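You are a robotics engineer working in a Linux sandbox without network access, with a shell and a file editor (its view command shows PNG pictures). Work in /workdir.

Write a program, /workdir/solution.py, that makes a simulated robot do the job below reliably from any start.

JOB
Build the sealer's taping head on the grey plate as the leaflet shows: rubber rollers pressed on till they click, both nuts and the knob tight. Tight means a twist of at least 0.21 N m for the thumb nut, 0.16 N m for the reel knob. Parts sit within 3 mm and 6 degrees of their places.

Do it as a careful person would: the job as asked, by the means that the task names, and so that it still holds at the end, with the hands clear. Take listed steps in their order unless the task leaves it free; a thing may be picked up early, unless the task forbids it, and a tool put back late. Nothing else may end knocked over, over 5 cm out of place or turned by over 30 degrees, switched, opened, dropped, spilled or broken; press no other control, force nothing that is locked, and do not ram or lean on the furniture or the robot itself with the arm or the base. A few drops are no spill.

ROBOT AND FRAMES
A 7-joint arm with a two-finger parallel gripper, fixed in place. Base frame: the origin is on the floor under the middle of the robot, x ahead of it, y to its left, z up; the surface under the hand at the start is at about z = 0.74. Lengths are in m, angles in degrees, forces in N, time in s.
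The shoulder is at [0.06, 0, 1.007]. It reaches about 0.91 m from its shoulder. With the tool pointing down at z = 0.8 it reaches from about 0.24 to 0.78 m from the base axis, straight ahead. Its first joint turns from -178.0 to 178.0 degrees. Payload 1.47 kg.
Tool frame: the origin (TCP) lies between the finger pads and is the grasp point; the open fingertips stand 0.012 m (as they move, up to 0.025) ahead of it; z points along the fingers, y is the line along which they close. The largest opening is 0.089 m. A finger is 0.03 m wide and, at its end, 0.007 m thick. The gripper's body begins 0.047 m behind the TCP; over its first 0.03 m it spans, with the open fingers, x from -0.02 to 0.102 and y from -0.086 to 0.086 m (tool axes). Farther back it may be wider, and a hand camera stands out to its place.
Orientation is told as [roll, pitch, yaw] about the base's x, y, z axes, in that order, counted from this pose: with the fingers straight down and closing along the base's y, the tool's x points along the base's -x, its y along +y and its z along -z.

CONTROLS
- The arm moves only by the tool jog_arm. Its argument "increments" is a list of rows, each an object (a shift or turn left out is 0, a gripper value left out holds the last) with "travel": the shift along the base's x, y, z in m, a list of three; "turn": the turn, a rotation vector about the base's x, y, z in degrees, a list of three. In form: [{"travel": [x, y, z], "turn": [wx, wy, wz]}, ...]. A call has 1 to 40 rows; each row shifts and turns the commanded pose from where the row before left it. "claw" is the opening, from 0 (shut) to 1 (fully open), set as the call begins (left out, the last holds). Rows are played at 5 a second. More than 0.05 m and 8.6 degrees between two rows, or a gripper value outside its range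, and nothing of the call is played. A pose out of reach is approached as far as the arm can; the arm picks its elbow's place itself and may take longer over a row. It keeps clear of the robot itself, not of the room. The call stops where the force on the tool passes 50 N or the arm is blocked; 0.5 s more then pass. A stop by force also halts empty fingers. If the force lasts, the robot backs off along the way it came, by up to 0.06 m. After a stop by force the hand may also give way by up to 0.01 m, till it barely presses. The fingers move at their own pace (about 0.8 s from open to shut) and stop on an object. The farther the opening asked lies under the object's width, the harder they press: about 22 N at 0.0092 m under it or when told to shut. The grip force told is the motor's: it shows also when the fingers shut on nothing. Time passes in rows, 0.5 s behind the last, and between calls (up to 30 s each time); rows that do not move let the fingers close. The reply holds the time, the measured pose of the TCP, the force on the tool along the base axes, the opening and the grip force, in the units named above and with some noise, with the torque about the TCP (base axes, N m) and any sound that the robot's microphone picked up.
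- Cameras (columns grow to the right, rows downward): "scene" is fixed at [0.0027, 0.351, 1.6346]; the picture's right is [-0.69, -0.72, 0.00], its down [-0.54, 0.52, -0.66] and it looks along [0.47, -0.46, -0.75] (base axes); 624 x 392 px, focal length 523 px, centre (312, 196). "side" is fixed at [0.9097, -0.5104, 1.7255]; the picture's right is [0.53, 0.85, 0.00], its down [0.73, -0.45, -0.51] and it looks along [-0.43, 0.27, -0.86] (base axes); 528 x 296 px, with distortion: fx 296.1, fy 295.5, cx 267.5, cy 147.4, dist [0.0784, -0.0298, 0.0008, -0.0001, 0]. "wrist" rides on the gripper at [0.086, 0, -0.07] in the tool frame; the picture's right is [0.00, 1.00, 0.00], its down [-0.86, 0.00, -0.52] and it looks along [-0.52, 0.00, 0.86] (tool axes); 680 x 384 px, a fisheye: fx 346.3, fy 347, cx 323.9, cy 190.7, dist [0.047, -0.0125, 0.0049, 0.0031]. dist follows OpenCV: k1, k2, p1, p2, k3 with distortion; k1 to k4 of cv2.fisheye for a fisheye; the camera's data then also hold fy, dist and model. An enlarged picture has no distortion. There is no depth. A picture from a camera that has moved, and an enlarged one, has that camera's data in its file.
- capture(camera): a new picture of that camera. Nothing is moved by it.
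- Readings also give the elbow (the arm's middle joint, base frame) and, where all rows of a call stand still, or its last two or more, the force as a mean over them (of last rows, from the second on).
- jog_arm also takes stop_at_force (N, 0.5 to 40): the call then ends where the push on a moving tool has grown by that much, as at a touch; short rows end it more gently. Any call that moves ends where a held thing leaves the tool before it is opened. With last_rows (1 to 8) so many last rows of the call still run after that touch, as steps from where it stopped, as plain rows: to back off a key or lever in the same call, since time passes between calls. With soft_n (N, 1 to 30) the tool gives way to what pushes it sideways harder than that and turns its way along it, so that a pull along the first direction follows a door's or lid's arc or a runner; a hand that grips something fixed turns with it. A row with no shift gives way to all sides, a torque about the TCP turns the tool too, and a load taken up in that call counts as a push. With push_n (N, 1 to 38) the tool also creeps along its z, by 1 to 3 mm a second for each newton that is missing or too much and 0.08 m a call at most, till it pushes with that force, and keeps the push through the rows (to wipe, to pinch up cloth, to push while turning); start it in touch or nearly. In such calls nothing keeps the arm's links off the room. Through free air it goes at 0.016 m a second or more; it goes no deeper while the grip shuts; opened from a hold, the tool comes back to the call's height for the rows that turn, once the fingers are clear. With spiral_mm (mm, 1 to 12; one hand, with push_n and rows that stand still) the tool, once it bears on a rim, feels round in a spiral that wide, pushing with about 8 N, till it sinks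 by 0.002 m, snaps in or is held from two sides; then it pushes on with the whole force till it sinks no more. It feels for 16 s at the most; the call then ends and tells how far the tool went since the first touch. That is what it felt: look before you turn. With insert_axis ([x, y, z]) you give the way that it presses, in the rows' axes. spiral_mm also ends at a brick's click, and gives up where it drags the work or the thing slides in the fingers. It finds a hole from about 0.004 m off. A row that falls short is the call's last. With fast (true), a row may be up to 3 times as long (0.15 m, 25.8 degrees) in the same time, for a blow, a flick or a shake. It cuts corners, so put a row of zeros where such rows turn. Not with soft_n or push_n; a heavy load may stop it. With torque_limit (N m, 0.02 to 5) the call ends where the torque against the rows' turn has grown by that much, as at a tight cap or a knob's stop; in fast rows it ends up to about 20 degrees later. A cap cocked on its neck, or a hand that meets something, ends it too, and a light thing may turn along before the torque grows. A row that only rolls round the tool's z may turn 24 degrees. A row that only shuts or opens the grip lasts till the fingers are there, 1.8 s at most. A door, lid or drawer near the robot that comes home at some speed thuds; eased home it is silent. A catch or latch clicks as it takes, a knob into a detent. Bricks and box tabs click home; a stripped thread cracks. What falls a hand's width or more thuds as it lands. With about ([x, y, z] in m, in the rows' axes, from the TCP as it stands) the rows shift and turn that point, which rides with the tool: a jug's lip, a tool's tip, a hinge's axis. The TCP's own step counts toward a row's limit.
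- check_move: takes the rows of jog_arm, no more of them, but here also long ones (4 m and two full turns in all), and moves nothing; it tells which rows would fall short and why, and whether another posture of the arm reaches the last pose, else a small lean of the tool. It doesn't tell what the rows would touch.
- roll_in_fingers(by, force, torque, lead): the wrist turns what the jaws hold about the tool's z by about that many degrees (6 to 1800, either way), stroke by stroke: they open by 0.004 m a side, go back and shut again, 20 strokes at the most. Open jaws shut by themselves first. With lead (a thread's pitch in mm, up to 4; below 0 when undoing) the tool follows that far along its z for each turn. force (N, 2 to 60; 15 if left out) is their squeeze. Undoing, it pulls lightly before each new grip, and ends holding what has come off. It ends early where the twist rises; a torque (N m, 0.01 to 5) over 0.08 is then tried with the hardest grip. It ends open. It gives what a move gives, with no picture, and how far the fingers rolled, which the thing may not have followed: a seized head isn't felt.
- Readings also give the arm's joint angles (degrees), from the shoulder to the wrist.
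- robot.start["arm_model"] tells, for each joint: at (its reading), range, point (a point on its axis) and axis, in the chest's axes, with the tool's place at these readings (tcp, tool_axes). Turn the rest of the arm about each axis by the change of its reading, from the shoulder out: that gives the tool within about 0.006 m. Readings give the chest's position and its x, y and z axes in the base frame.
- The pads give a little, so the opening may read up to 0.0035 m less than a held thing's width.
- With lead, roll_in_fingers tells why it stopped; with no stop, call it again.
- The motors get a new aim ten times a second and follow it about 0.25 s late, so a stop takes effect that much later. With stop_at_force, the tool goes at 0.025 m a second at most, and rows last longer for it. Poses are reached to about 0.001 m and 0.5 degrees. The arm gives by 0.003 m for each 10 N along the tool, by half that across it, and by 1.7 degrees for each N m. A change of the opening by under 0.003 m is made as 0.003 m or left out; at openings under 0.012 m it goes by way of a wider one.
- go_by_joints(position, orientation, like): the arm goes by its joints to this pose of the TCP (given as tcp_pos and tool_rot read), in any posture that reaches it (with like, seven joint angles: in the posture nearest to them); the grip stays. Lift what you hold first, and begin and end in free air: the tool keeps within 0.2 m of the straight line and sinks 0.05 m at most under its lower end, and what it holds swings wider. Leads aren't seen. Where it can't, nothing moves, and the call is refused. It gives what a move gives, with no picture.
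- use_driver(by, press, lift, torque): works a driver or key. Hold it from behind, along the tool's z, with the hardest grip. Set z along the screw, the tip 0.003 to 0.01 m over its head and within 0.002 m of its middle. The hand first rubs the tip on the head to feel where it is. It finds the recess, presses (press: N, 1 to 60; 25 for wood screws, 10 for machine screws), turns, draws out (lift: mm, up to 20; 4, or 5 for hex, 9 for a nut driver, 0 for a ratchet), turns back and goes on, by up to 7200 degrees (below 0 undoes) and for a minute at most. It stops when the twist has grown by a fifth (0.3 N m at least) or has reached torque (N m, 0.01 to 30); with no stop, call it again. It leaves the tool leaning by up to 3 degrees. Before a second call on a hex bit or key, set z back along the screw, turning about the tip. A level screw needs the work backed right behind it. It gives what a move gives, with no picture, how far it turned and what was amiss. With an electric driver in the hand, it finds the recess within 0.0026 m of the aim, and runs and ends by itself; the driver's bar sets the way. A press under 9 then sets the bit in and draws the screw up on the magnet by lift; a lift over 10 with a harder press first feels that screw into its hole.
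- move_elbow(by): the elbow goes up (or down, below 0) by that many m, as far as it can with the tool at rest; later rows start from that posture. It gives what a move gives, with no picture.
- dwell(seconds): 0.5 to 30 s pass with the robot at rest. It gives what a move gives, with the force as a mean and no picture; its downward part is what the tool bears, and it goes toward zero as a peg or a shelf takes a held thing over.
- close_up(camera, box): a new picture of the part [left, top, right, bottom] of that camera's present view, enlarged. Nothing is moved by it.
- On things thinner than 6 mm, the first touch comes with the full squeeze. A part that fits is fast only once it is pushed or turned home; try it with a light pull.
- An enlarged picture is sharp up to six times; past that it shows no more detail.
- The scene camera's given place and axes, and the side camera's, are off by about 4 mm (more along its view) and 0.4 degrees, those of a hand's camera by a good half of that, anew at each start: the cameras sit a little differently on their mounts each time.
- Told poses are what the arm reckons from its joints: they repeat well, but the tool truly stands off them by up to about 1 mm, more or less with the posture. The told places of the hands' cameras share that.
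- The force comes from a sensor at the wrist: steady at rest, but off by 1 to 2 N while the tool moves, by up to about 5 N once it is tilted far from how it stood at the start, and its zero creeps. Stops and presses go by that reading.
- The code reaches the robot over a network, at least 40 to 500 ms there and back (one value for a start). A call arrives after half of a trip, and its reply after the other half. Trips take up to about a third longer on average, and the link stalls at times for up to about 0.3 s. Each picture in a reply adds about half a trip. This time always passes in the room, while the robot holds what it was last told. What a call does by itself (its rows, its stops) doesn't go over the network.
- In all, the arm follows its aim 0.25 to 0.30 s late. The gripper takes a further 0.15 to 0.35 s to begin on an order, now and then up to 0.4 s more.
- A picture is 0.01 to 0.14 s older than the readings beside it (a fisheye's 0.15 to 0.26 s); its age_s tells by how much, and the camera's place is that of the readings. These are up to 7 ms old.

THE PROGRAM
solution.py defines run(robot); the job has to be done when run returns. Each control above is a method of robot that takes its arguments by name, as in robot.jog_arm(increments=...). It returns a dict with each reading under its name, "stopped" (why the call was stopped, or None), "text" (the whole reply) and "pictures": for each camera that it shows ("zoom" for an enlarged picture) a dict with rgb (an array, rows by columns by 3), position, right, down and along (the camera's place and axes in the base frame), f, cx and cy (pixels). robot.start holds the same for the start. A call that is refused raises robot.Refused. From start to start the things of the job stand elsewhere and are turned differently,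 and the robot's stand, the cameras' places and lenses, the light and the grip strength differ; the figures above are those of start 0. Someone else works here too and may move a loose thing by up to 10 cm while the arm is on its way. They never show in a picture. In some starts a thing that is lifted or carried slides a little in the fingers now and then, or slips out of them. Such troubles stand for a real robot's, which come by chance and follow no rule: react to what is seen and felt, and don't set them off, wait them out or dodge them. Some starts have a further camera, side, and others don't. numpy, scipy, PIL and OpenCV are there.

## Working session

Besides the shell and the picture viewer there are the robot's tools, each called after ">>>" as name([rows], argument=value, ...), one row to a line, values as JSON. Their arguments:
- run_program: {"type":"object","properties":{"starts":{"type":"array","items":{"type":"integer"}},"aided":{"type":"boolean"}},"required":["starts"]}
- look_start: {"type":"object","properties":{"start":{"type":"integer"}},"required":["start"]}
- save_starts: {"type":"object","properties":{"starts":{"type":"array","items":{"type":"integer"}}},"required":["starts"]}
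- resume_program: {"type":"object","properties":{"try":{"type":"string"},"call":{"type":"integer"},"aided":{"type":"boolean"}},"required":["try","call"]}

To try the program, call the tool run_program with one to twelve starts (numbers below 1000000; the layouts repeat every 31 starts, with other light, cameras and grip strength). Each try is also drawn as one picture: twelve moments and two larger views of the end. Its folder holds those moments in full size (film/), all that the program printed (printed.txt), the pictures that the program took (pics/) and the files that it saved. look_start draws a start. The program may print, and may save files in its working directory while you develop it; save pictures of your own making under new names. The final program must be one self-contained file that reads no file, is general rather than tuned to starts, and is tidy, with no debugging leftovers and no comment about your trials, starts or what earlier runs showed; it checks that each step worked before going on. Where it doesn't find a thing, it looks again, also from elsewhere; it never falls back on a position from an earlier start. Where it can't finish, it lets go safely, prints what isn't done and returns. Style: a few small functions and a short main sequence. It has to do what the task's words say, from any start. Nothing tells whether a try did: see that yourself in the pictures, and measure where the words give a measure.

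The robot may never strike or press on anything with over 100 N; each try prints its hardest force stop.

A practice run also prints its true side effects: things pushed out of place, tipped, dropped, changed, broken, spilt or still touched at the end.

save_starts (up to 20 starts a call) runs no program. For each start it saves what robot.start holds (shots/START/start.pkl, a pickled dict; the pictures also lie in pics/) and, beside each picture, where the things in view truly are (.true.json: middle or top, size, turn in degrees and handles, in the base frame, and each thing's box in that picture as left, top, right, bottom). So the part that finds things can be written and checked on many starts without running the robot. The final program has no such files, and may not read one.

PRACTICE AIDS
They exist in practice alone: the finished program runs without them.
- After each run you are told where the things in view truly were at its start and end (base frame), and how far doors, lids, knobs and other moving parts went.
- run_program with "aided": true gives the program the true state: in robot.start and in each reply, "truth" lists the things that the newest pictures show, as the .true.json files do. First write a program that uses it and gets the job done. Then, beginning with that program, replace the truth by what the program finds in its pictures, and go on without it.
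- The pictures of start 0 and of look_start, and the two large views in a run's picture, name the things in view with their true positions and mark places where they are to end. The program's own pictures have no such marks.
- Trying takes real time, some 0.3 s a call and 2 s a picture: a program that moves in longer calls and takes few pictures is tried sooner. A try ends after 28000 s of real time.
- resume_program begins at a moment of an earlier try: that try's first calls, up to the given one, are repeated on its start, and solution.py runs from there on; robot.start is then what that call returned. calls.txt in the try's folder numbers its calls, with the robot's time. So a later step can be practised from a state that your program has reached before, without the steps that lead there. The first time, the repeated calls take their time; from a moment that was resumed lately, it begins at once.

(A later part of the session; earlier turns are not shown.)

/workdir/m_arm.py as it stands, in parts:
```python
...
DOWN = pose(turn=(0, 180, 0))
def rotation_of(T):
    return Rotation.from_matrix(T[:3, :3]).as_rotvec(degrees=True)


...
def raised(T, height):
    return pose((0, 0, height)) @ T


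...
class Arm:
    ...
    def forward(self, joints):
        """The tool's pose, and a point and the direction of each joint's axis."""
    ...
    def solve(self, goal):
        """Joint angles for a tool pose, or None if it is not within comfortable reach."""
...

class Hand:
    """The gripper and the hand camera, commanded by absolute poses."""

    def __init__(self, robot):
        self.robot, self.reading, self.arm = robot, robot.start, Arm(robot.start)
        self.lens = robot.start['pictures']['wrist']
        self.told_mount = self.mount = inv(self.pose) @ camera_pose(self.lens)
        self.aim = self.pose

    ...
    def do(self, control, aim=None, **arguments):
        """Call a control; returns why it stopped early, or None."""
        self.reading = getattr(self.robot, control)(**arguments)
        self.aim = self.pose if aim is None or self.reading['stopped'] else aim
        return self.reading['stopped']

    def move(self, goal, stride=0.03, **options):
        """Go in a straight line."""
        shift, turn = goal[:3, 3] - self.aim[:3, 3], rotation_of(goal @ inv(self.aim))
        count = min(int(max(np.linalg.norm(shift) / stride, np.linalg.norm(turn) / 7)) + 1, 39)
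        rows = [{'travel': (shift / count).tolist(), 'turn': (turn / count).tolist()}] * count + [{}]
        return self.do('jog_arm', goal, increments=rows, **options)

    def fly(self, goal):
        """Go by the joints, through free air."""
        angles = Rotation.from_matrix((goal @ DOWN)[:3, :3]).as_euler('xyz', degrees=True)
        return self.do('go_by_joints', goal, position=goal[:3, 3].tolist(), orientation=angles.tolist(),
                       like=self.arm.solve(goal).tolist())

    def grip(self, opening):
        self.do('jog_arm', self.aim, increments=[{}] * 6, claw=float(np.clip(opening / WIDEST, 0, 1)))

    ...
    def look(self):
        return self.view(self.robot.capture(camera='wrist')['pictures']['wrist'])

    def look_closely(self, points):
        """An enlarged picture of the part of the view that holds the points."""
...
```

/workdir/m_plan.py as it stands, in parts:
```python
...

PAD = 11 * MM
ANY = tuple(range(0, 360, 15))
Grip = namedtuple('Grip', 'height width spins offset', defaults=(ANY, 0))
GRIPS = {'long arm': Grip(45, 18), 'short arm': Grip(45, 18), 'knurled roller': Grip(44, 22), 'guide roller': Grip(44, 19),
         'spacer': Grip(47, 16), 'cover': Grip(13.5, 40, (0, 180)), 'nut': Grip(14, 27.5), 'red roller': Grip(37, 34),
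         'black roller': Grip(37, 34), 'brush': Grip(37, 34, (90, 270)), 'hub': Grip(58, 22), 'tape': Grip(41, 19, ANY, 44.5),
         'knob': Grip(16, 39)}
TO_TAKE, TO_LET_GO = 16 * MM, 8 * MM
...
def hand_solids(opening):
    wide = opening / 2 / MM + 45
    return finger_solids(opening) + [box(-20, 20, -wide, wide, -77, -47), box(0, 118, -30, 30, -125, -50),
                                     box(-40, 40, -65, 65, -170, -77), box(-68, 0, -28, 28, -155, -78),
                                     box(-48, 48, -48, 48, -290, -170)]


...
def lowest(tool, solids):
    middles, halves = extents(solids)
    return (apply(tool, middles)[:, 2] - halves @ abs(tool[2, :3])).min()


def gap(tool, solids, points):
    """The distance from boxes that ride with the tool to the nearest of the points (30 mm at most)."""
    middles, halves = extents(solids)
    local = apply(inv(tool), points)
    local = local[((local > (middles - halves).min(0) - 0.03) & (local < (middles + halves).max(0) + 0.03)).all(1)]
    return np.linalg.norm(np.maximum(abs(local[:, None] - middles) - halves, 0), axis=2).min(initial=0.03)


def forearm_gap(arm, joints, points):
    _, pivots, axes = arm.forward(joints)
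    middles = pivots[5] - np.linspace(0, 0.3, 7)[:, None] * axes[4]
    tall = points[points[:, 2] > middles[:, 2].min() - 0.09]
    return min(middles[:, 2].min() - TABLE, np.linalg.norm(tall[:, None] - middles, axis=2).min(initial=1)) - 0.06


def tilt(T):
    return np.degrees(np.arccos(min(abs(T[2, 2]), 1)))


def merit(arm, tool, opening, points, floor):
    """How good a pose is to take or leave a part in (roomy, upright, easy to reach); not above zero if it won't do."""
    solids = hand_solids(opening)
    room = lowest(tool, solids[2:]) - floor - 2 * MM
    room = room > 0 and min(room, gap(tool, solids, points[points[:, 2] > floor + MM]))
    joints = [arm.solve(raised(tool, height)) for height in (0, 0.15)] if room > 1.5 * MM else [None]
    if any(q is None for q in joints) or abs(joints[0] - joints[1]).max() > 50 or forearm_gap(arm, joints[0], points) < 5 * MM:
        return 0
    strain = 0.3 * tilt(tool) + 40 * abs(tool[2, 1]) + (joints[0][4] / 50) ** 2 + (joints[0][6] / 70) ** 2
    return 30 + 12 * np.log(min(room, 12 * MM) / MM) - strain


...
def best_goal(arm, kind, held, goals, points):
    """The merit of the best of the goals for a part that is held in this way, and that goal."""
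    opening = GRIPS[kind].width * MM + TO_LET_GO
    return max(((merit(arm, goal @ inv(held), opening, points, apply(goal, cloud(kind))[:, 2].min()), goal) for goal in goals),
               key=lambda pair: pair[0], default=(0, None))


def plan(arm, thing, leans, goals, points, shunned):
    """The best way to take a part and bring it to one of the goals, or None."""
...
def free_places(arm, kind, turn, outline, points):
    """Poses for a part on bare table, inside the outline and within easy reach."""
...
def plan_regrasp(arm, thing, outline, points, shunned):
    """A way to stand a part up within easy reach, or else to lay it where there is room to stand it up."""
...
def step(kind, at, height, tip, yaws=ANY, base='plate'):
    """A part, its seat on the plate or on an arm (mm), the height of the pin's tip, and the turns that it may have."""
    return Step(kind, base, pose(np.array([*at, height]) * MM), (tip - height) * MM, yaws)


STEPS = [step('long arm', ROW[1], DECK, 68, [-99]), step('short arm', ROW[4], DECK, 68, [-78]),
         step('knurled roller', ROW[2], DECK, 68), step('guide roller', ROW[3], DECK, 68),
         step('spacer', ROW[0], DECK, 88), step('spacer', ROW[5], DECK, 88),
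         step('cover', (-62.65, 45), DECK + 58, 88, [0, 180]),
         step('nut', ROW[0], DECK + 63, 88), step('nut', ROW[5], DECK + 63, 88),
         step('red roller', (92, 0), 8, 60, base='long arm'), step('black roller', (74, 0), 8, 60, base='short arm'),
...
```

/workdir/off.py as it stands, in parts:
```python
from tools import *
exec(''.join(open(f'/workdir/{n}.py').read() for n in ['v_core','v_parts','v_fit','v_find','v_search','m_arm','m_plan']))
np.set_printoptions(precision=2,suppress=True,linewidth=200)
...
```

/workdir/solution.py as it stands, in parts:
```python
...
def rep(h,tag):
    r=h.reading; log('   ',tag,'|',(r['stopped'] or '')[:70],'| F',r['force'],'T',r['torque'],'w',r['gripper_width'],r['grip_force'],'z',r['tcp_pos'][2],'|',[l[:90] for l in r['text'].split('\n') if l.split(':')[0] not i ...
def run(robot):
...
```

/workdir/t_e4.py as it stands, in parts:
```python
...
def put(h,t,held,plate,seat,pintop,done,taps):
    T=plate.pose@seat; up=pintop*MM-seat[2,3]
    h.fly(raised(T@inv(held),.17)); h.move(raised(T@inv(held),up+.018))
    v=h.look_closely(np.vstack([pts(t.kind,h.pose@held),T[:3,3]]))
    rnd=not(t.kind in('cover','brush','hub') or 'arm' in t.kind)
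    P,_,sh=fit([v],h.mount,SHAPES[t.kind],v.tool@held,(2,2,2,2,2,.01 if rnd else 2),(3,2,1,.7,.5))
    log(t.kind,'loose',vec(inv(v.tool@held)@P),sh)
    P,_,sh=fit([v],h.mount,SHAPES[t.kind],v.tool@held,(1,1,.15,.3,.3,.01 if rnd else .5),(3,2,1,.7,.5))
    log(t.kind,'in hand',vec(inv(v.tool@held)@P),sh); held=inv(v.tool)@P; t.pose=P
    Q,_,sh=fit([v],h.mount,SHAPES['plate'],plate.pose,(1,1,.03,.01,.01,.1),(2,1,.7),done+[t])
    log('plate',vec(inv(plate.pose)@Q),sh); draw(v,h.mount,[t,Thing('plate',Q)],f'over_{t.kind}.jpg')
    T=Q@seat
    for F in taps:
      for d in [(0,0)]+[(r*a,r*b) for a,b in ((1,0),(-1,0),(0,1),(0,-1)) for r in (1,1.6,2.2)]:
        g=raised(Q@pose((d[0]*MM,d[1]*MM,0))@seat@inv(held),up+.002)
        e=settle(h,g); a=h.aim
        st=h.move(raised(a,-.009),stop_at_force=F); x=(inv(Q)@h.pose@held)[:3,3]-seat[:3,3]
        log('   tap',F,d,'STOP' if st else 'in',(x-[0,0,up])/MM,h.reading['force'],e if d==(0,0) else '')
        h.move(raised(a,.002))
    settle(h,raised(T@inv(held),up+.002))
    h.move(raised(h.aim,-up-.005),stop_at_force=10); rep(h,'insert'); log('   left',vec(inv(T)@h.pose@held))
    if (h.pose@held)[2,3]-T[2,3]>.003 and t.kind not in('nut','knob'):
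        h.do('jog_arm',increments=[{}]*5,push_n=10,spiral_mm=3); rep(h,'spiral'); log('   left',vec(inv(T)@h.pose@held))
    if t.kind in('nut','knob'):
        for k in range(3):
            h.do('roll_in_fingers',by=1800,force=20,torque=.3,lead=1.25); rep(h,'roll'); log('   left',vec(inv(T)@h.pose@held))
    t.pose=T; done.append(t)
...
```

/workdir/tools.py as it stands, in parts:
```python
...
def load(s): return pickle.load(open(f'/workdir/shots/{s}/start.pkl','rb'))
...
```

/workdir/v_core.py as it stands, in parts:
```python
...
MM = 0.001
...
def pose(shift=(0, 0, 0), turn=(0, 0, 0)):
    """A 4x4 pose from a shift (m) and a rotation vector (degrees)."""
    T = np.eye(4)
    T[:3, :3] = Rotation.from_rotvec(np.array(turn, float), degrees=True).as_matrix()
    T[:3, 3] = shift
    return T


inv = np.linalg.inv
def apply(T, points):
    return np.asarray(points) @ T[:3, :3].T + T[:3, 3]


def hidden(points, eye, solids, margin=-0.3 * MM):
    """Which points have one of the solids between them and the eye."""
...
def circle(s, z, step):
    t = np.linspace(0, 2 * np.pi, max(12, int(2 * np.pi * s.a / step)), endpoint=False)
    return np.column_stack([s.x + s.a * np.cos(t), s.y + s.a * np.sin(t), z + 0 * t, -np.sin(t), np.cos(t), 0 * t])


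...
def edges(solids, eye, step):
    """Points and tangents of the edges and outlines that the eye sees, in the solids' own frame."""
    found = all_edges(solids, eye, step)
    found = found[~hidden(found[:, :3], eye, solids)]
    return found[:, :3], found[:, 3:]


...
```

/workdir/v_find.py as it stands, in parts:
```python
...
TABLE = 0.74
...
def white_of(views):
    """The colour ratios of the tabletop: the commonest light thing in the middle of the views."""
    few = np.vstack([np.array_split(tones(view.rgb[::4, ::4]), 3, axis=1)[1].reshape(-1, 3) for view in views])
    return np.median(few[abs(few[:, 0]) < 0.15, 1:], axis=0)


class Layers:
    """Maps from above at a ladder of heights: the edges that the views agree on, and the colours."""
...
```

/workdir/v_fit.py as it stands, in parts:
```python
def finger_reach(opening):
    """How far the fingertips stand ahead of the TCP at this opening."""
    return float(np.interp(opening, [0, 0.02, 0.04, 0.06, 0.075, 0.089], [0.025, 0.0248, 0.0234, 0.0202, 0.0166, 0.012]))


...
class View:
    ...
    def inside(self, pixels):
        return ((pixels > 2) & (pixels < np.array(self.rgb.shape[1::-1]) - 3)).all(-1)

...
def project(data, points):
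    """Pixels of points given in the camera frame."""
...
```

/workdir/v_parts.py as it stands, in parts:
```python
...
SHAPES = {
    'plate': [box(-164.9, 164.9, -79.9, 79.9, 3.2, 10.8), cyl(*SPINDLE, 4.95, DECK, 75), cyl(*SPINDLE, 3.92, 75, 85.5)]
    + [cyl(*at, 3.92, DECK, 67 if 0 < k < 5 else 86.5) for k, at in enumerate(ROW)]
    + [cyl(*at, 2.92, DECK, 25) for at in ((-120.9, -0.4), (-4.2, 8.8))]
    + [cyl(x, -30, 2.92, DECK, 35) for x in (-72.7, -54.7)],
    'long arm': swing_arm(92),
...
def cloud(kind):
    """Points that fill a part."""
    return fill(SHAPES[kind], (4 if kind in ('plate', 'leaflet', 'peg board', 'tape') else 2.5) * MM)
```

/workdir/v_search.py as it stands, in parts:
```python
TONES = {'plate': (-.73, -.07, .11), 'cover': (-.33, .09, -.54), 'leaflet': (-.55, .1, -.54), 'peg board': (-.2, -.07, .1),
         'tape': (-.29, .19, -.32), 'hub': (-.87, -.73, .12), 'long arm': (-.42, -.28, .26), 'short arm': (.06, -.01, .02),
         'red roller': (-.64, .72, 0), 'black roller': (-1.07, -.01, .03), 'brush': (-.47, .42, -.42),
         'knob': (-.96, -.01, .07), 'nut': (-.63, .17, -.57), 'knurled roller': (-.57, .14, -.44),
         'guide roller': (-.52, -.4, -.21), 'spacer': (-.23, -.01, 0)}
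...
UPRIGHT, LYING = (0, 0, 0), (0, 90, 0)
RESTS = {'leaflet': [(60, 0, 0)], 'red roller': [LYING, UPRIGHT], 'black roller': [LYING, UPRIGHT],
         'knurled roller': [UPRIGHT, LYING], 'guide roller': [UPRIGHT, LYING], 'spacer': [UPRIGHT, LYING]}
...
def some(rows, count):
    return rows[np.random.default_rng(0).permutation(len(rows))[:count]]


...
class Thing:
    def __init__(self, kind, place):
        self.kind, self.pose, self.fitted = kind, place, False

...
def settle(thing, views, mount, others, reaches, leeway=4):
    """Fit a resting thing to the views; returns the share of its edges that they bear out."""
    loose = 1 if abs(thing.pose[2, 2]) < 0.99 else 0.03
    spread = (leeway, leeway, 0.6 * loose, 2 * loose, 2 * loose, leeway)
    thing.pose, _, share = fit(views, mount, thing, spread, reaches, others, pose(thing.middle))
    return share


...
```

```bash
cd /workdir && python3 - <<'E'
s=open('m_plan.py').read()
s=s.replace("for height in (0, 0.15)]","for height in (0, CARRY - floor + 0.015)]")
s=s.replace("PAD = 11 * MM\n","PAD, CARRY = 11 * MM, TABLE + 0.115\n")
open('m_plan.py','w').write(s)
s=open('m_arm.py').read()
s=s.replace('''class Hand:''','''class Trouble(Exception):
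    """A step that did not work out."""


class Hand:''')
s=s.replace('''        self.reading = getattr(self.robot, control)(**arguments)
''','''        try:
            self.reading = getattr(self.robot, control)(**arguments)
        except self.robot.Refused as why:
            raise Trouble(f'{control} was refused: {why}')
''')
a=s.index("    def fly(");b=s.index("    def grip(")
s=s[:a]+'''    def reach(self, goal, **options):
        """Go in a straight line, and get there."""
        stopped = self.move(goal, **options)
        if stopped or np.linalg.norm(goal[:3, 3] - self.pose[:3, 3]) > 4 * MM:
            raise Trouble(stopped or 'the arm fell short')

    def fly(self, goal, joints):
        """Go by the joints, through free air."""
        angles = Rotation.from_matrix((goal @ DOWN)[:3, :3]).as_euler('xyz', degrees=True)
        if self.do('go_by_joints', goal, position=goal[:3, 3].tolist(), orientation=angles.tolist(), like=joints.tolist()):
            raise Trouble(self.reading['stopped'])

'''+s[b:]
open('m_arm.py','w').write(s)
E
cat > m_bench.py <<'E'


# ---------------------------------------------------------------- the bench as it has been seen

BEARINGS = np.arange(-72, 97, 12)
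STOCK = [kind for kind in TONES for _ in range(2 if kind in ('nut', 'spacer') else 1)]


class Bench:
    """The things on the table, the one in the fingers, and the ways between them."""

    def __init__(self, robot):
        self.hand = Hand(robot)
        self.arm, self.things, self.ghosts = self.hand.arm, [], []
        self.load = self.held = self.white = self.outline = None

    def others(self, thing):
        return [other for other in self.things if other is not thing]

    def obstacles(self, thing):
        return np.vstack([other.points for other in self.others(thing)] + [self.arm.shoulder])

    def get(self, kind):
        return next(thing for thing in self.things if thing.kind == kind)

    def over(self, bearing, radius, height):
        """The tool upright at this place, with its camera on the far side."""
        return pose((*self.arm.shoulder[:2], height), (0, 0, bearing)) @ pose((radius, 0, 0), (0, 0, 180)) @ DOWN

    def carried(self, tool):
        """Points of the fingertips and of what they hold."""
        points = apply(self.held, some(cloud(self.load.kind), 300)) if self.load else np.zeros((0, 3))
        return apply(tool, np.vstack([points, (0, 0, 0.025)]))

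    def aloft(self, tool):
        bottom = min(lowest(tool, hand_solids(self.hand.opening)), self.carried(tool)[:, 2].min())
        return raised(tool, max(CARRY - bottom, 0))

    def is_clear(self, route, points):
        """Whether the hand and its load pass everything on a route through these postures."""
        solids, tree = hand_solids(self.hand.opening), cKDTree(points)
        for start, end in zip(route, route[1:]):
            for joints in np.linspace(start, end, 20)[1:-1]:
                tool = self.arm.forward(joints)[0]
                if self.aloft(tool)[2, 3] > tool[2, 3] + 0.02 or min(
                        gap(tool, solids, points), tree.query(self.carried(tool))[0].min(), forearm_gap(self.arm, joints, points)) < 0.015:
                    return False
        return True

    def rise(self):
        if self.aloft(self.hand.aim)[2, 3] > self.hand.aim[2, 3] + 3 * MM:
            self.hand.reach(self.aloft(self.hand.aim))

    def travel(self, goal):
        """Go up, over everything, and down to the goal."""
        self.rise()
        top, points = self.aloft(goal), self.obstacles(self.load)
        leave, enter = (self.over(self.arm.bearing(T[:3, 3]), 0.45, TABLE + 0.25) for T in (self.hand.pose, goal))
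        for stops in ([top], [leave, top], [enter, top], [leave, enter, top]):
            postures = [self.arm.solve(stop) for stop in stops]
            if any(joints is None for joints in postures):
                raise Trouble('the place is out of reach')
            if self.is_clear([np.array(self.hand.reading['joint angles']), *postures], points[points[:, 2] > TABLE + 0.05]):
                break
        for stop, joints in zip(stops, postures):
            self.hand.fly(stop, joints)
        self.hand.reach(goal)

    def scan(self, bearings):
        """Views of the table from high up, at these bearings."""
        views = []
        for bearing in sorted(bearings, reverse=bool(self.arm.bearing(self.hand.pose[:3, 3]) > np.mean(bearings))):
            self.travel(self.over(bearing, 0.53, TABLE + 0.32) @ pose(turn=(-20, 0, 0))[:, :] if False else self.lookout(bearing))
            views.append(self.hand.look())
        return views

    def lookout(self, bearing):
        return self.over(bearing, 0.53, TABLE + 0.32) @ pose(turn=(20, 0, 0)) @ pose(turn=(0, 0, -90))

    def missing(self):
        kinds = list(STOCK)
        for thing in self.things:
            kinds.remove(thing.kind)
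        return kinds

    def find_missing(self, views):
        layers = Layers(views, self.hand.mount, self.white)
        for kind in self.missing():
            thing = locate(layers, kind, self.things + self.ghosts)
            self.things += [thing] if thing else []

    def calibrate(self, plate):
        """Look at the plate with the hand turned four ways, to learn how the camera sits on it."""
        spot, views = apply(plate.pose, (-0.06, 0.02, 0)), []
        radius = min(np.hypot(*(spot - self.arm.shoulder)[:2]), 0.58)
        for twist, height in ((-135, 0.23), (-45, 0.135), (45, 0.23), (135, 0.135)):
            self.travel(self.over(self.arm.bearing(spot), radius, TABLE + height) @ pose(turn=(0, 0, twist)))
            views.append(self.hand.look())
        plate.pose, self.hand.mount, share = fit(views, self.hand.told_mount, plate, (5, 5, 0.3, 0.05, 0.05, 2),
                                                 (8, 5, 3, 2, 1.5, 1, 1, 0.7), mount_spread=(3, 3, 4, 0.3, 0.3, 0.3))
        if share < 0.25:
            self.hand.mount = self.hand.told_mount
            raise Trouble('the plate is not where it was seen')

    def survey(self):
        """Find the plate, and then everything else."""
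        self.things, views = [], self.scan(BEARINGS)
        self.white = white_of(views)
        plate = locate(Layers(views, self.hand.mount, self.white), 'plate', [])
        if not plate:
            raise Trouble('the plate is not to be seen')
        self.things = [plate]
        self.find_missing(views)
        self.calibrate(plate)
        self.things = [plate]
        self.find_missing(views)
        self.outline = ConvexHull(np.vstack([thing.points[:, :2] for thing in self.things if thing.kind != 'leaflet']))

    def search(self, kind, near):
        """Look for a part around a point, and then all over the table."""
        width = np.degrees(0.13 / np.hypot(*(near - self.arm.shoulder)[:2])) + 12
        for bearings in (BEARINGS[abs(BEARINGS - self.arm.bearing(near)) < width], BEARINGS + 6):
            if kind in self.missing() and len(bearings):
                self.find_missing(self.scan(bearings))

    def lose(self, thing):
        """A part is not where it was: look for it, and doubt a place that has failed before."""
        self.things.remove(thing)
        if any(other.kind == thing.kind and np.linalg.norm(other.middle - thing.middle) < 0.01 for other in self.lost):
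            self.ghosts.append(thing)
        self.lost.append(thing)
        self.search(thing.kind, thing.middle)

    def spare(self, kind):
        """A loose part of this kind."""
        for _ in range(2):
            loose = [thing for thing in self.things if thing.kind == kind and not thing.fitted]
            if loose:
                return min(loose, key=lambda thing: np.linalg.norm(thing.middle - self.hand.pose[:3, 3]))
            self.search(kind, self.hand.pose[:3, 3])
        self.ghosts = []
        raise Trouble(f'no {kind} is to be seen')
E
python3 - <<'E'
s=open('/workdir/m_bench.py').read()
s=s.replace("self.travel(self.over(bearing, 0.53, TABLE + 0.32) @ pose(turn=(-20, 0, 0))[:, :] if False else self.lookout(bearing))","self.travel(self.over(bearing, 0.53, TABLE + 0.32) @ pose(turn=(20, 0, 0)) @ pose(turn=(0, 0, -90)))")
a=s.index("    def lookout(");b=s.index("    def missing(")
s=s[:a]+s[b:]
s=s.replace("self.arm, self.things, self.ghosts = self.hand.arm, [], []","self.arm, self.things, self.lost, self.ghosts = self.hand.arm, [], [], []")
open('/workdir/m_bench.py','w').write(s)
import sys; sys.path.insert(0,'/workdir')
from off import *
g=pose((.06,0,1.06),(0,0,10))@pose((.53,0,0),(0,0,180))@pose(turn=(-20,0,0))@pose(turn=(0,0,90))@DOWN
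h=pose((.06,0,1.06),(0,0,10))@pose((.53,0,0),(0,0,180))@DOWN@pose(turn=(20,0,0))@pose(turn=(0,0,-90))
print(abs(g-h).max())
E
cat > m_act.py <<'E'


# ---------------------------------------------------------------- handling the parts

TORQUES = {'nut': 0.32, 'knob': 0.25}
PITCH = 1.25


def outline_points(thing):
    return apply(thing.pose, some(cloud(thing.kind), 300))


def confirm(bench, thing, reaches):
    """Look closely at a resting part and correct its pose; returns the correction."""
    before, view = thing.pose, bench.hand.look_closely(outline_points(thing))
    if settle(thing, [view], bench.hand.mount, bench.others(thing), reaches) < 0.33:
        thing.pose = before
        bench.lose(thing)
        raise Trouble(f'the {thing.kind} is not where it was')
    return thing.pose @ inv(before)


def take(bench, thing, way):
    """Pick a part up, looking at it on the way down and again before the fingers close."""
    hand, grip, place, tool = bench.hand, GRIPS[thing.kind], way.place, way.tool
    thing.shunned.append(tool)
    hand.grip(grip.width * MM + TO_TAKE)
    bench.travel(raised(tool, 0.08))
    for reaches in ((6, 4, 2.5, 1.5), (3, 2, 1.5)):
        change = confirm(bench, thing, reaches)
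        place, tool = change @ place, change @ tool
        hand.reach(raised(tool, hand.aim[2, 3] - tool[2, 3]), stop_at_force=6)
        hand.reach(tool, stop_at_force=6)
    hand.grip(0)
    if abs(hand.opening - grip.width * MM + MM) > 4 * MM:
        raise Trouble(f'the fingers did not close on the {thing.kind}')
    bench.load, bench.held = thing, inv(hand.pose) @ place
    bench.held[1, 3] -= apply(bench.held, (0, 0, grip.height * MM))[1] + grip.offset * MM
    bench.rise()
    thing.shunned.pop()


def look_at_load(bench, target):
    """Measure how the part sits in the fingers; returns the view, which also shows the target."""
    hand, thing = bench.hand, bench.load
    thing.pose = hand.pose @ bench.held
    view = hand.look_closely(np.vstack([outline_points(thing), target]))
    thing.pose, pivot = view.tool @ bench.held, view.tool @ pose((0, 0, finger_reach(hand.opening) - PAD))
    thing.pose, _, share = fit([view], hand.mount, thing, (1, 0.5, 0.15, 0.3, 0.4, 0.4), (3, 2, 1.2, 0.8), pivot=pivot)
    bench.held = inv(view.tool) @ thing.pose
    return view


def let_go(bench):
    if bench.load:
        bench.load.pose = bench.hand.pose @ bench.held
    opening = GRIPS[bench.load.kind].width * MM if bench.load else bench.hand.opening
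    bench.load = None
    bench.hand.grip(opening + TO_LET_GO)


def set_down(bench, goal):
    """Stand or lay the held part on the table."""
    hand, thing = bench.hand, bench.load
    bench.travel(raised(goal @ inv(bench.held), 0.04))
    look_at_load(bench, goal[:3, 3])
    tool = goal @ inv(bench.held)
    hand.reach(raised(tool, 0.02), stop_at_force=6)
    hand.move(raised(tool, -0.005), stride=0.003, stop_at_force=4)
    if hand.pose[2, 3] > tool[2, 3] + 6 * MM:
        raise Trouble('something is in the way on the table')
    let_go(bench)
    thing.pose = goal
    bench.rise()


def nudges(kind):
    """Small changes of place to try when a part meets its pin's tip."""
    size = 1.1 if kind in TORQUES else 1.6
    return [pose()] + [pose(turn=(0, 0, turn)) @ pose((size * ring * MM, 0, 0)) @ pose(turn=(0, 0, -turn))
                       for ring, every in ((1, 60), (1.9, 40)) for turn in range(0, 360, every)]


def follow(bench, base, place):
    """Move a base to a newly measured pose, and with the plate everything that is fitted on it."""
    change = place @ inv(base.pose)
    for thing in bench.things:
        if thing is base or thing.fitted and base.kind == 'plate':
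            thing.pose = change @ thing.pose


def put_on(bench, step, goal):
    """Bring the held part down over its pin till it sits, or till its thread can take."""
    hand, base = bench.hand, bench.get(step.base)
    seat = inv(base.pose) @ goal
    bench.travel(raised(goal @ inv(bench.held), step.tip + 0.018))
    view = look_at_load(bench, raised(goal, step.tip - 0.015)[:3, 3])
    place, _, share = fit([view], hand.mount, base, (1, 1, 0.03, 0.01, 0.01, 0.1 if step.base == 'plate' else 1), (3, 2, 1, 0.7), bench.others(base))
    follow(bench, base, place)
    goal = base.pose @ seat
    enough = step.tip - 3 * MM if step.kind in TORQUES else 2.5 * MM
    for nudge in nudges(step.kind):
        tool = goal @ nudge @ inv(bench.held)
        hand.reach(raised(tool, step.tip + 3 * MM))
        hand.move(raised(tool, -4 * MM), stride=0.005, stop_at_force=10)
        if 'roller' in step.kind and step.base != 'plate' and hand.pose[2, 3] - tool[2, 3] < 0.02:
            hand.move(raised(tool, -12 * MM), stride=0.002, stop_at_force=32)
        if hand.pose[2, 3] - tool[2, 3] < enough:
            return goal
        hand.reach(raised(hand.aim, tool[2, 3] + step.tip + 3 * MM - hand.aim[2, 3]))
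    raise Trouble(f'the {step.kind} does not go on')


def tighten(bench, kind):
    for _ in range(6):
        stopped = bench.hand.do('roll_in_fingers', by=1800, force=20, torque=TORQUES[kind], lead=PITCH)
        if stopped:
            break
    if not stopped or 'twist' not in stopped:
        raise Trouble(f'the {kind} does not come tight')


def check_seat(bench, thing, goal):
    """Look whether a part that was let go sits in its place."""
    bench.hand.reach(raised(bench.hand.aim, 0.05))
    thing.pose = goal
    view = bench.hand.look_closely(outline_points(thing))
    place, _, share = fit([view], bench.hand.mount, thing, (0.5, 0.5, 3, 0.3, 0.3, 1), (4, 3, 2, 1.5), bench.others(thing))
    thing.fitted = True


def fit_part(bench, step):
    """One try at a step: the part goes on, or else it is moved to where it can be taken upright."""
    thing, base = bench.spare(step.kind), bench.get(step.base)
    points = bench.obstacles(thing)
    seats = [base.pose @ step.seat @ pose(turn=(0, 0, yaw)) for yaw in step.yaws]
    way = plan(bench.arm, thing, [0], seats, points, thing.shunned)
    if not way:
        way = plan_regrasp(bench.arm, thing, bench.outline, points, thing.shunned)
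        if not way:
            raise Trouble(f'there is no room to take the {thing.kind}')
        take(bench, thing, way)
        set_down(bench, way.goal)
        return False
    take(bench, thing, way)
    goal = put_on(bench, step, way.goal)
    if step.kind in TORQUES:
        tighten(bench, step.kind)
    let_go(bench)
    check_seat(bench, thing, goal)
    return True


def recover(bench):
    """After a trouble: put down what is still held, or look for what has fallen."""
    hand, thing = bench.hand, bench.load
    if thing and hand.reading['grip_force'] > 3 and abs(hand.opening - GRIPS[thing.kind].width * MM) < 6 * MM:
        points = bench.obstacles(thing)
        for turn in RESTS.get(thing.kind, [UPRIGHT]):
            goals = free_places(bench.arm, thing.kind, turn, bench.outline, points)
            value, goal = best_goal(bench.arm, thing.kind, bench.held, goals, points)
            if value > 0:
                return set_down(bench, goal)
    let_go(bench)
    bench.rise()
    if thing:
        bench.lose(thing)


def keep_trying(bench, action, tries):
    """Whether an action came off, with the bench put in order after each trouble."""
    troubled = False
    for _ in range(tries):
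        try:
            if troubled:
                recover(bench)
            troubled = False
            if action() is not False:
                return True
        except Trouble as why:
            print('trouble:', why)
            troubled = True
    return False


def run(robot):
    bench, left = Bench(robot), list(STEPS)
    if keep_trying(bench, bench.survey, 3):
        while left and keep_trying(bench, lambda: fit_part(bench, left[0]), 9):
            left.pop(0)
    keep_trying(bench, lambda: recover(bench), 3)
    print('not done: ' + ', '.join(step.kind for step in left) if left else 'the taping head is built')
E
sed -i 's/self.kind, self.pose, self.fitted = kind, place, False/self.kind, self.pose, self.fitted, self.shunned = kind, place, False, []/' v_search.py
cat > t_log.py <<'E'


import pickle, time as _time, sys as _sys
np.set_printoptions(precision=1, suppress=True, linewidth=220)
LOG = open('log.txt', 'w', buffering=1); CALLS = [0]; TRUTH = [None]; BENCH = [None]
def log(*a): print(f'{CALLS[0]:4d}', *a, file=LOG)
def vec(T): return np.r_[T[:3, 3] / MM, rotation_of(T)]
_print = print
def print(*a, **k):
    if not k: log('!!', *a)
    _print(*a, **k)
_STD = ('clock','tcp_pos','tool_rot','force','torque','gripper_width','grip_force','joint angles','elbow','chest position','chest axes')
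class _Robot:
    def __init__(s, r): s.r, s.start, s.Refused = r, r.start, r.Refused
    def __getattr__(s, name):
        def call(**k):
            CALLS[0] += 1
            r = getattr(s.r, name)(**k)
            if r.get('truth'): TRUTH[0] = r['truth']
            if 'tcp_pos' in r and name not in ('capture', 'close_up'):
                extra = [l[:110] for l in r['text'].split('\n') if l.split(':')[0] not in _STD and not l.startswith(('joints allow', 'stopped in', 'truth')) and l.strip()]
                if r['stopped'] or name == 'roll_in_fingers' or k.get('claw') == 0 or r.get('sound') or any('sound' in e or 'hear' in e for e in extra):
                    log('   ', name[:4], {a: b for a, b in k.items() if a in ('stop_at_force', 'claw', 'push_n')}, 'F', np.array(r['force']), 'z %.1f w %.1f g %.0f' % (r['tcp_pos'][2] * 1e3 - 740, r['gripper_width'] * 1e3, r['grip_force']), (r['stopped'] or '')[:70], [e for e in extra if not e.startswith('stopped')][:3])
            return r
        return call
def draw(v, mount, things, name):
    im = v.data['rgb'].copy()
    for kind, P, colour in things:
        tc = inv(v.tool @ mount) @ P
        p, _ = edges(SHAPES[kind], inv(tc)[:3, 3], .002); p = p[~hidden(apply(mount @ tc, p), mount[:3, 3], v.fingers, .0007)]
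        for u in project(v.data, apply(tc, p)):
            if v.inside(u): cv2.circle(im, (int(u[0] * 8), int(u[1] * 8)), 7, colour, -1, cv2.LINE_AA, 3)
    cv2.imwrite(name, im[..., ::-1])
_fit = fit
def fit(views, mount, thing, spread, reaches, others=(), pivot=None, mount_spread=None):
    P, M, share = _fit(views, mount, thing, spread, reaches, others, pivot, mount_spread)
    f = _sys._getframe(1); who = f.f_code.co_name
    if who == 'settle': who = f.f_back.f_code.co_name
    if who != 'locate':
        pv = thing.pose if pivot is None else pivot
        log('  fit', who, thing.kind, vec(inv(pv) @ P @ inv(thing.pose) @ pv), '%.2f' % share, vec(inv(mount) @ M) if mount_spread else '')
        draw(views[0], M, [(thing.kind, P, (255, 0, 255))], f'f{CALLS[0]:04d}_{who}_{thing.kind.split()[0]}.jpg')
        pickle.dump(([(v.data, v.tool, v.fingers) for v in views], mount, thing.kind, thing.pose, spread, reaches, [(o.kind, o.pose) for o in others], pivot), open(f'f{CALLS[0]:04d}_{who}_{thing.kind.split()[0]}.pkl', 'wb')) if DUMP else 0
    return P, M, share
DUMP = True
_locate = locate
def locate(layers, kind, known):
    t = _locate(layers, kind, known)
    if kind in ('spacer',) or not t or len(layers.views) < 15 or locate.last[0][0] < 1.5: log('  locate', kind, [(round(float(q), 2), c.middle / MM, round(tilt(c.pose))) for q, c in locate.last[:2]])
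    return t
_take = take
def take(bench, thing, way):
    log('TAKE', thing.kind, thing.middle / MM, 'tilt %.0f/%.0f merit %.0f' % (tilt(way.tool), tilt(thing.pose), plan.record), bench.arm.solve(way.tool).round())
    _take(bench, thing, way)
_fit_part = fit_part
def fit_part(bench, step):
    BENCH[0] = bench; h = bench.hand
    h.robot.capture(camera='wrist') if CHECKPOINTS else 0
    pickle.dump((h.mount, h.told_mount, bench.white, bench.outline, [(t.kind, t.pose, t.fitted) for t in bench.things], [s is step for s in STEPS].index(True)), open(f'state{CALLS[0]:04d}.pkl', 'wb'))
    log('STEP', step.kind, 'clock', h.reading['clock'])
    return _fit_part(bench, step)
CHECKPOINTS = True
_find = Bench.find_missing
def _find_missing(self, views):
    pickle.dump((self.hand.mount, self.white, [(v.data, v.tool, self.hand.opening) for v in views], [(t.kind, t.pose) for t in self.things]), open(f'scan{CALLS[0]:04d}.pkl', 'wb'))
    _find(self, views)
Bench.find_missing = _find_missing
_run = run
RESUME = None
def run(robot):
    robot = _Robot(robot)
    try:
        if RESUME:
            mount, told, white, outline, things, k = pickle.loads(RESUME)
            def survey(b):
                b.hand.mount, b.hand.told_mount, b.white, b.outline = mount, told, white, outline
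                for kind, P, fitted in things: b.things.append(Thing(kind, P)); b.things[-1].fitted = fitted
            Bench.survey = survey; del STEPS[:k]
        _run(robot)
    except Exception:
        import traceback; log(traceback.format_exc()); raise
E
cat > build.sh <<'E'
#!/bin/bash
cd /workdir; cat v_core.py v_parts.py v_fit.py v_find.py v_search.py m_arm.py m_plan.py m_bench.py m_act.py "$@" > solution.py; python3 -c "import ast;ast.parse(open('solution.py').read())"
E
sed -i "s/'m_plan'\]/'m_plan','m_bench','m_act']/" off.py
./build.sh t_log.py; wc -l solution.py
```

```text
1.3183898417423734e-16
1198 solution.py
```

>>> run_program(starts=[0])

```text
start 0: the program crashed; ended at 88 s after 58 calls; force stops 0; side effects: none; picture: runs/016_start0/film.png
truly, at the start (base frame, m): taping head plate middle [0.472, -0.201, 0.784], turned -84.0 degrees; long swing arm middle [0.645, 0.169, 0.77], turned 117.0 degrees; short swing arm middle [0.327, 0.064, 0.77], turned 162.0 degrees; knurled roller middle [0.387, -0.001, 0.767], turned 75.0 degrees; guide roller middle [0.673, 0.007, 0.767], turned 72.0 degrees; spacer tube middle [0.429, 0.073, 0.769], turned 41.0 degrees; spacer tube middle [0.652, -0.111, 0.769], turned 155.0 degrees; wiping brush middle [0.614, -0.204, 0.764], turned 73.0 degrees; cover plate middle [0.3, -0.297, 0.748], turned 98.0 degrees; reel hub middle [0.542, -0.453, 0.772], turned -61.0 degrees; parcel tape roll middle [0.43, -0.648, 0.764], turned -97.0 degrees; rubber roller middle [0.526, 0.266, 0.757], turned 131.0 degrees; rubber roller middle [0.322, -0.116, 0.757], turned -54.0 degrees; thumb nut middle [0.691, -0.5, 0.747], turned -18.0 degrees; thumb nut middle [0.357, -0.486, 0.747],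 turned -112.0 degrees; reel knob middle [0.416, -0.533, 0.75], turned 74.0 degrees
truly, at the end (base frame, m): taping head plate middle [0.472, -0.201, 0.784], turned -84.0 degrees; long swing arm middle [0.645, 0.169, 0.77], turned 117.0 degrees; short swing arm middle [0.327, 0.064, 0.77], turned 162.0 degrees; knurled roller middle [0.387, -0.001, 0.767], turned 75.0 degrees; guide roller middle [0.673, 0.007, 0.767], turned 72.0 degrees; spacer tube middle [0.429, 0.073, 0.769], turned 41.0 degrees; spacer tube middle [0.652, -0.111, 0.769], turned 155.0 degrees; wiping brush middle [0.614, -0.204, 0.764], turned 73.0 degrees; cover plate middle [0.3, -0.297, 0.748], turned 98.0 degrees; reel hub middle [0.542, -0.453, 0.772], turned -61.0 degrees; parcel tape roll middle [0.43, -0.648, 0.764], turned -97.0 degrees; rubber roller middle [0.526, 0.266, 0.757], turned 131.0 degrees; rubber roller middle [0.322, -0.116, 0.757], turned -54.0 degrees; thumb nut middle [0.691, -0.5, 0.747], turned -18.0 degrees; thumb nut middle [0.357, -0.486, 0.747], turned -112.0 degrees; reel knob middle [0.416, -0.533, 0.75], turned 74.0 degrees
Traceback (most recent call last):
  File "solution.py", line 1196, in run
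    _run(robot)
    ~~~~^^^^^^^
  File "solution.py", line 1113, in run
    if keep_trying(bench, bench.survey, 3):
       ~~~~~~~~~~~^^^^^^^^^^^^^^^^^^^^^^^^
  File "solution.py", line 1103, in keep_trying
    if action() is not False:
       ~~~~~~^^
  File "solution.py", line 897, in survey
    self.calibrate(plate)
    ~~~~~~~~~~~~~~^^^^^^^
  File "solution.py", line 882, in calibrate
    plate.pose, self.hand.mount, share = fit(views, self.hand.told_mount, plate, (5, 5, 0.3, 0.05, 0.05, 2),
                                         ~~~^^^^^^^^^^^^^^^^^^^^^^^^^^^^^^^^^^^^^^^^^^^^^^^^^^^^^^^^^^^^^^^^
  File "solution.py", line 1160, in fit
    pickle.dump(([(v.data, v.tool, v.fingers) for v in views], mount, thing.kind, thing.pose, spread, reaches, [(o.kind, o.pose) for o in others], pivot), open(f'f{CALLS[0]:04d}_{who}_{thing.kind.split()[0]}.pkl', 'wb')) if DUMP else 0
    ~~~~~~~~~~~^^^^^^^^^^^^^^^^^^^^^^^^^^^^^^^^^^^^^^^^^^^^^^^^^^^^^^^^^^^^^^^^^^^^^^^^^^^^^^^^^^^^^^^^^^^^^^^^^^^^^^^^^^^^^^^^^^^^^^^^^^^^^^^^^^^^^^^^^^^^^^^^^^^^^^^^^^^^^^^^^^^^^^^^^^^^^^^^^^^^^^^^^^^^^^^^^^^^^^^^^^^^^
_pickle.PicklingError: Can't pickle <class '<run_path>.Solid'>: import of module '<run_path>' failed
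```

```bash
cd /workdir && sed -i 's/(v.data, v.tool, v.fingers) for v in views/(v.data, v.tool, 2 * (abs(v.fingers[1].y) - v.fingers[1].b)) for v in views/; s/log(traceback.format_exc()); raise/log(traceback.format_exc()); _print("CRASH")/' t_log.py && ./build.sh t_log.py; cat runs/016_start0/log.txt
```

```text
  45   locate short arm [(1.42, array([334.3,  63.4, 757.1]), 0), (1.07, array([ 741.5, -394.9,  769.1]), 0)]
  45   locate spacer [(1.79, array([427.7,  73.6, 768.9]), 0), (1.65, array([ 650.2, -110.7,  769. ]), 0)]
  45   locate spacer [(1.65, array([ 650.2, -110.7,  769. ]), 0), (1.3, array([983. , 138.2, 748.7]), 87)]
  58   fit calibrate plate [ 0.3 -0.7  0.  -0.2  0.4  0. ] 0.54 [ 1.5 -0.3 -3.4 -0.2 -0.1 -0.1]
  58 Traceback (most recent call last):
  File "solution.py", line 1196, in run
    _run(robot)
    ~~~~^^^^^^^
  File "solution.py", line 1113, in run
    if keep_trying(bench, bench.survey, 3):
       ~~~~~~~~~~~^^^^^^^^^^^^^^^^^^^^^^^^
  File "solution.py", line 1103, in keep_trying
    if action() is not False:
       ~~~~~~^^
  File "solution.py", line 897, in survey
    self.calibrate(plate)
    ~~~~~~~~~~~~~~^^^^^^^
  File "solution.py", line 882, in calibrate
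    plate.pose, self.hand.mount, share = fit(views, self.hand.told_mount, plate, (5, 5, 0.3, 0.05, 0.05, 2),
                                         ~~~^^^^^^^^^^^^^^^^^^^^^^^^^^^^^^^^^^^^^^^^^^^^^^^^^^^^^^^^^^^^^^^^
                                             (8, 5, 3, 2, 1.5, 1, 1, 0.7), mount_spread=(3, 3, 4, 0.3, 0.3, 0.3))
                                             ^^^^^^^^^^^^^^^^^^^^^^^^^^^^^^^^^^^^^^^^^^^^^^^^^^^^^^^^^^^^^^^^^^^^
  File "solution.py", line 1160, in fit
    pickle.dump(([(v.data, v.tool, v.fingers) for v in views], mount, thing.kind, thing.pose, spread, reaches, [(o.kind, o.pose) for o in others], pivot), open(f'f{CALLS[0]:04d}_{who}_{thing.kind.split()[0]}.pkl', 'wb')) if DUMP else 0
    ~~~~~~~~~~~^^^^^^^^^^^^^^^^^^^^^^^^^^^^^^^^^^^^^^^^^^^^^^^^^^^^^^^^^^^^^^^^^^^^^^^^^^^^^^^^^^^^^^^^^^^^^^^^^^^^^^^^^^^^^^^^^^^^^^^^^^^^^^^^^^^^^^^^^^^^^^^^^^^^^^^^^^^^^^^^^^^^^^^^^^^^^^^^^^^^^^^^^^^^^^^^^^^^^^^^^^^^^
_pickle.PicklingError: Can't pickle <class '<run_path>.Solid'>: import of module '<run_path>' failed
```

>>> run_program(starts=[0])

```text
start 0: the program ran to its end; ended at 1235 s after 484 calls; force stops 0; side effects: none; picture: runs/017_start0/film.png
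truly, at the start (base frame, m): taping head plate middle [0.472, -0.201, 0.784], turned -84.0 degrees; long swing arm middle [0.645, 0.169, 0.77], turned 117.0 degrees; short swing arm middle [0.327, 0.064, 0.77], turned 162.0 degrees; knurled roller middle [0.387, -0.001, 0.767], turned 75.0 degrees; guide roller middle [0.673, 0.007, 0.767], turned 72.0 degrees; spacer tube middle [0.429, 0.073, 0.769], turned 41.0 degrees; spacer tube middle [0.652, -0.111, 0.769], turned 155.0 degrees; wiping brush middle [0.614, -0.204, 0.764], turned 73.0 degrees; cover plate middle [0.3, -0.297, 0.748], turned 98.0 degrees; reel hub middle [0.542, -0.453, 0.772], turned -61.0 degrees; parcel tape roll middle [0.43, -0.648, 0.764], turned -97.0 degrees; rubber roller middle [0.526, 0.266, 0.757], turned 131.0 degrees; rubber roller middle [0.322, -0.116, 0.757], turned -54.0 degrees; thumb nut middle [0.691, -0.5, 0.747], turned -18.0 degrees; thumb nut middle [0.357, -0.486, 0.747], turned -112.0 degrees; reel knob middle [0.416, -0.533, 0.75], turned 74.0 degrees
truly, at the end (base frame, m): taping head plate middle [0.471, -0.201, 0.784], turned -84.0 degrees; long swing arm middle [0.46, -0.082, 0.782], turned 178.0 degrees; short swing arm middle [0.48, -0.197, 0.782], turned -160.0 degrees; knurled roller middle [0.508, -0.118, 0.779], turned -9.0 degrees; guide roller middle [0.511, -0.151, 0.779], turned -42.0 degrees; spacer tube middle [0.518, -0.219, 0.781], turned -59.0 degrees; spacer tube middle [0.502, -0.05, 0.781], turned -5.0 degrees; wiping brush middle [0.428, -0.141, 0.776], turned -84.0 degrees; cover plate middle [0.51, -0.135, 0.818], turned 96.0 degrees; reel hub middle [0.496, -0.305, 0.784], turned -85.0 degrees; parcel tape roll middle [0.496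, -0.306, 0.779], turned -166.0 degrees; rubber roller middle [0.414, -0.08, 0.784], turned 160.0 degrees; rubber roller middle [0.445, -0.21, 0.784], turned 157.0 degrees; thumb nut middle [0.518, -0.219, 0.822], turned -15.0 degrees; thumb nut middle [0.502, -0.05, 0.822], turned -94.0 degrees; reel knob middle [0.496, -0.305, 0.827], turned 100.0 degrees
trouble: the black roller is not where it was
the taping head is built
```

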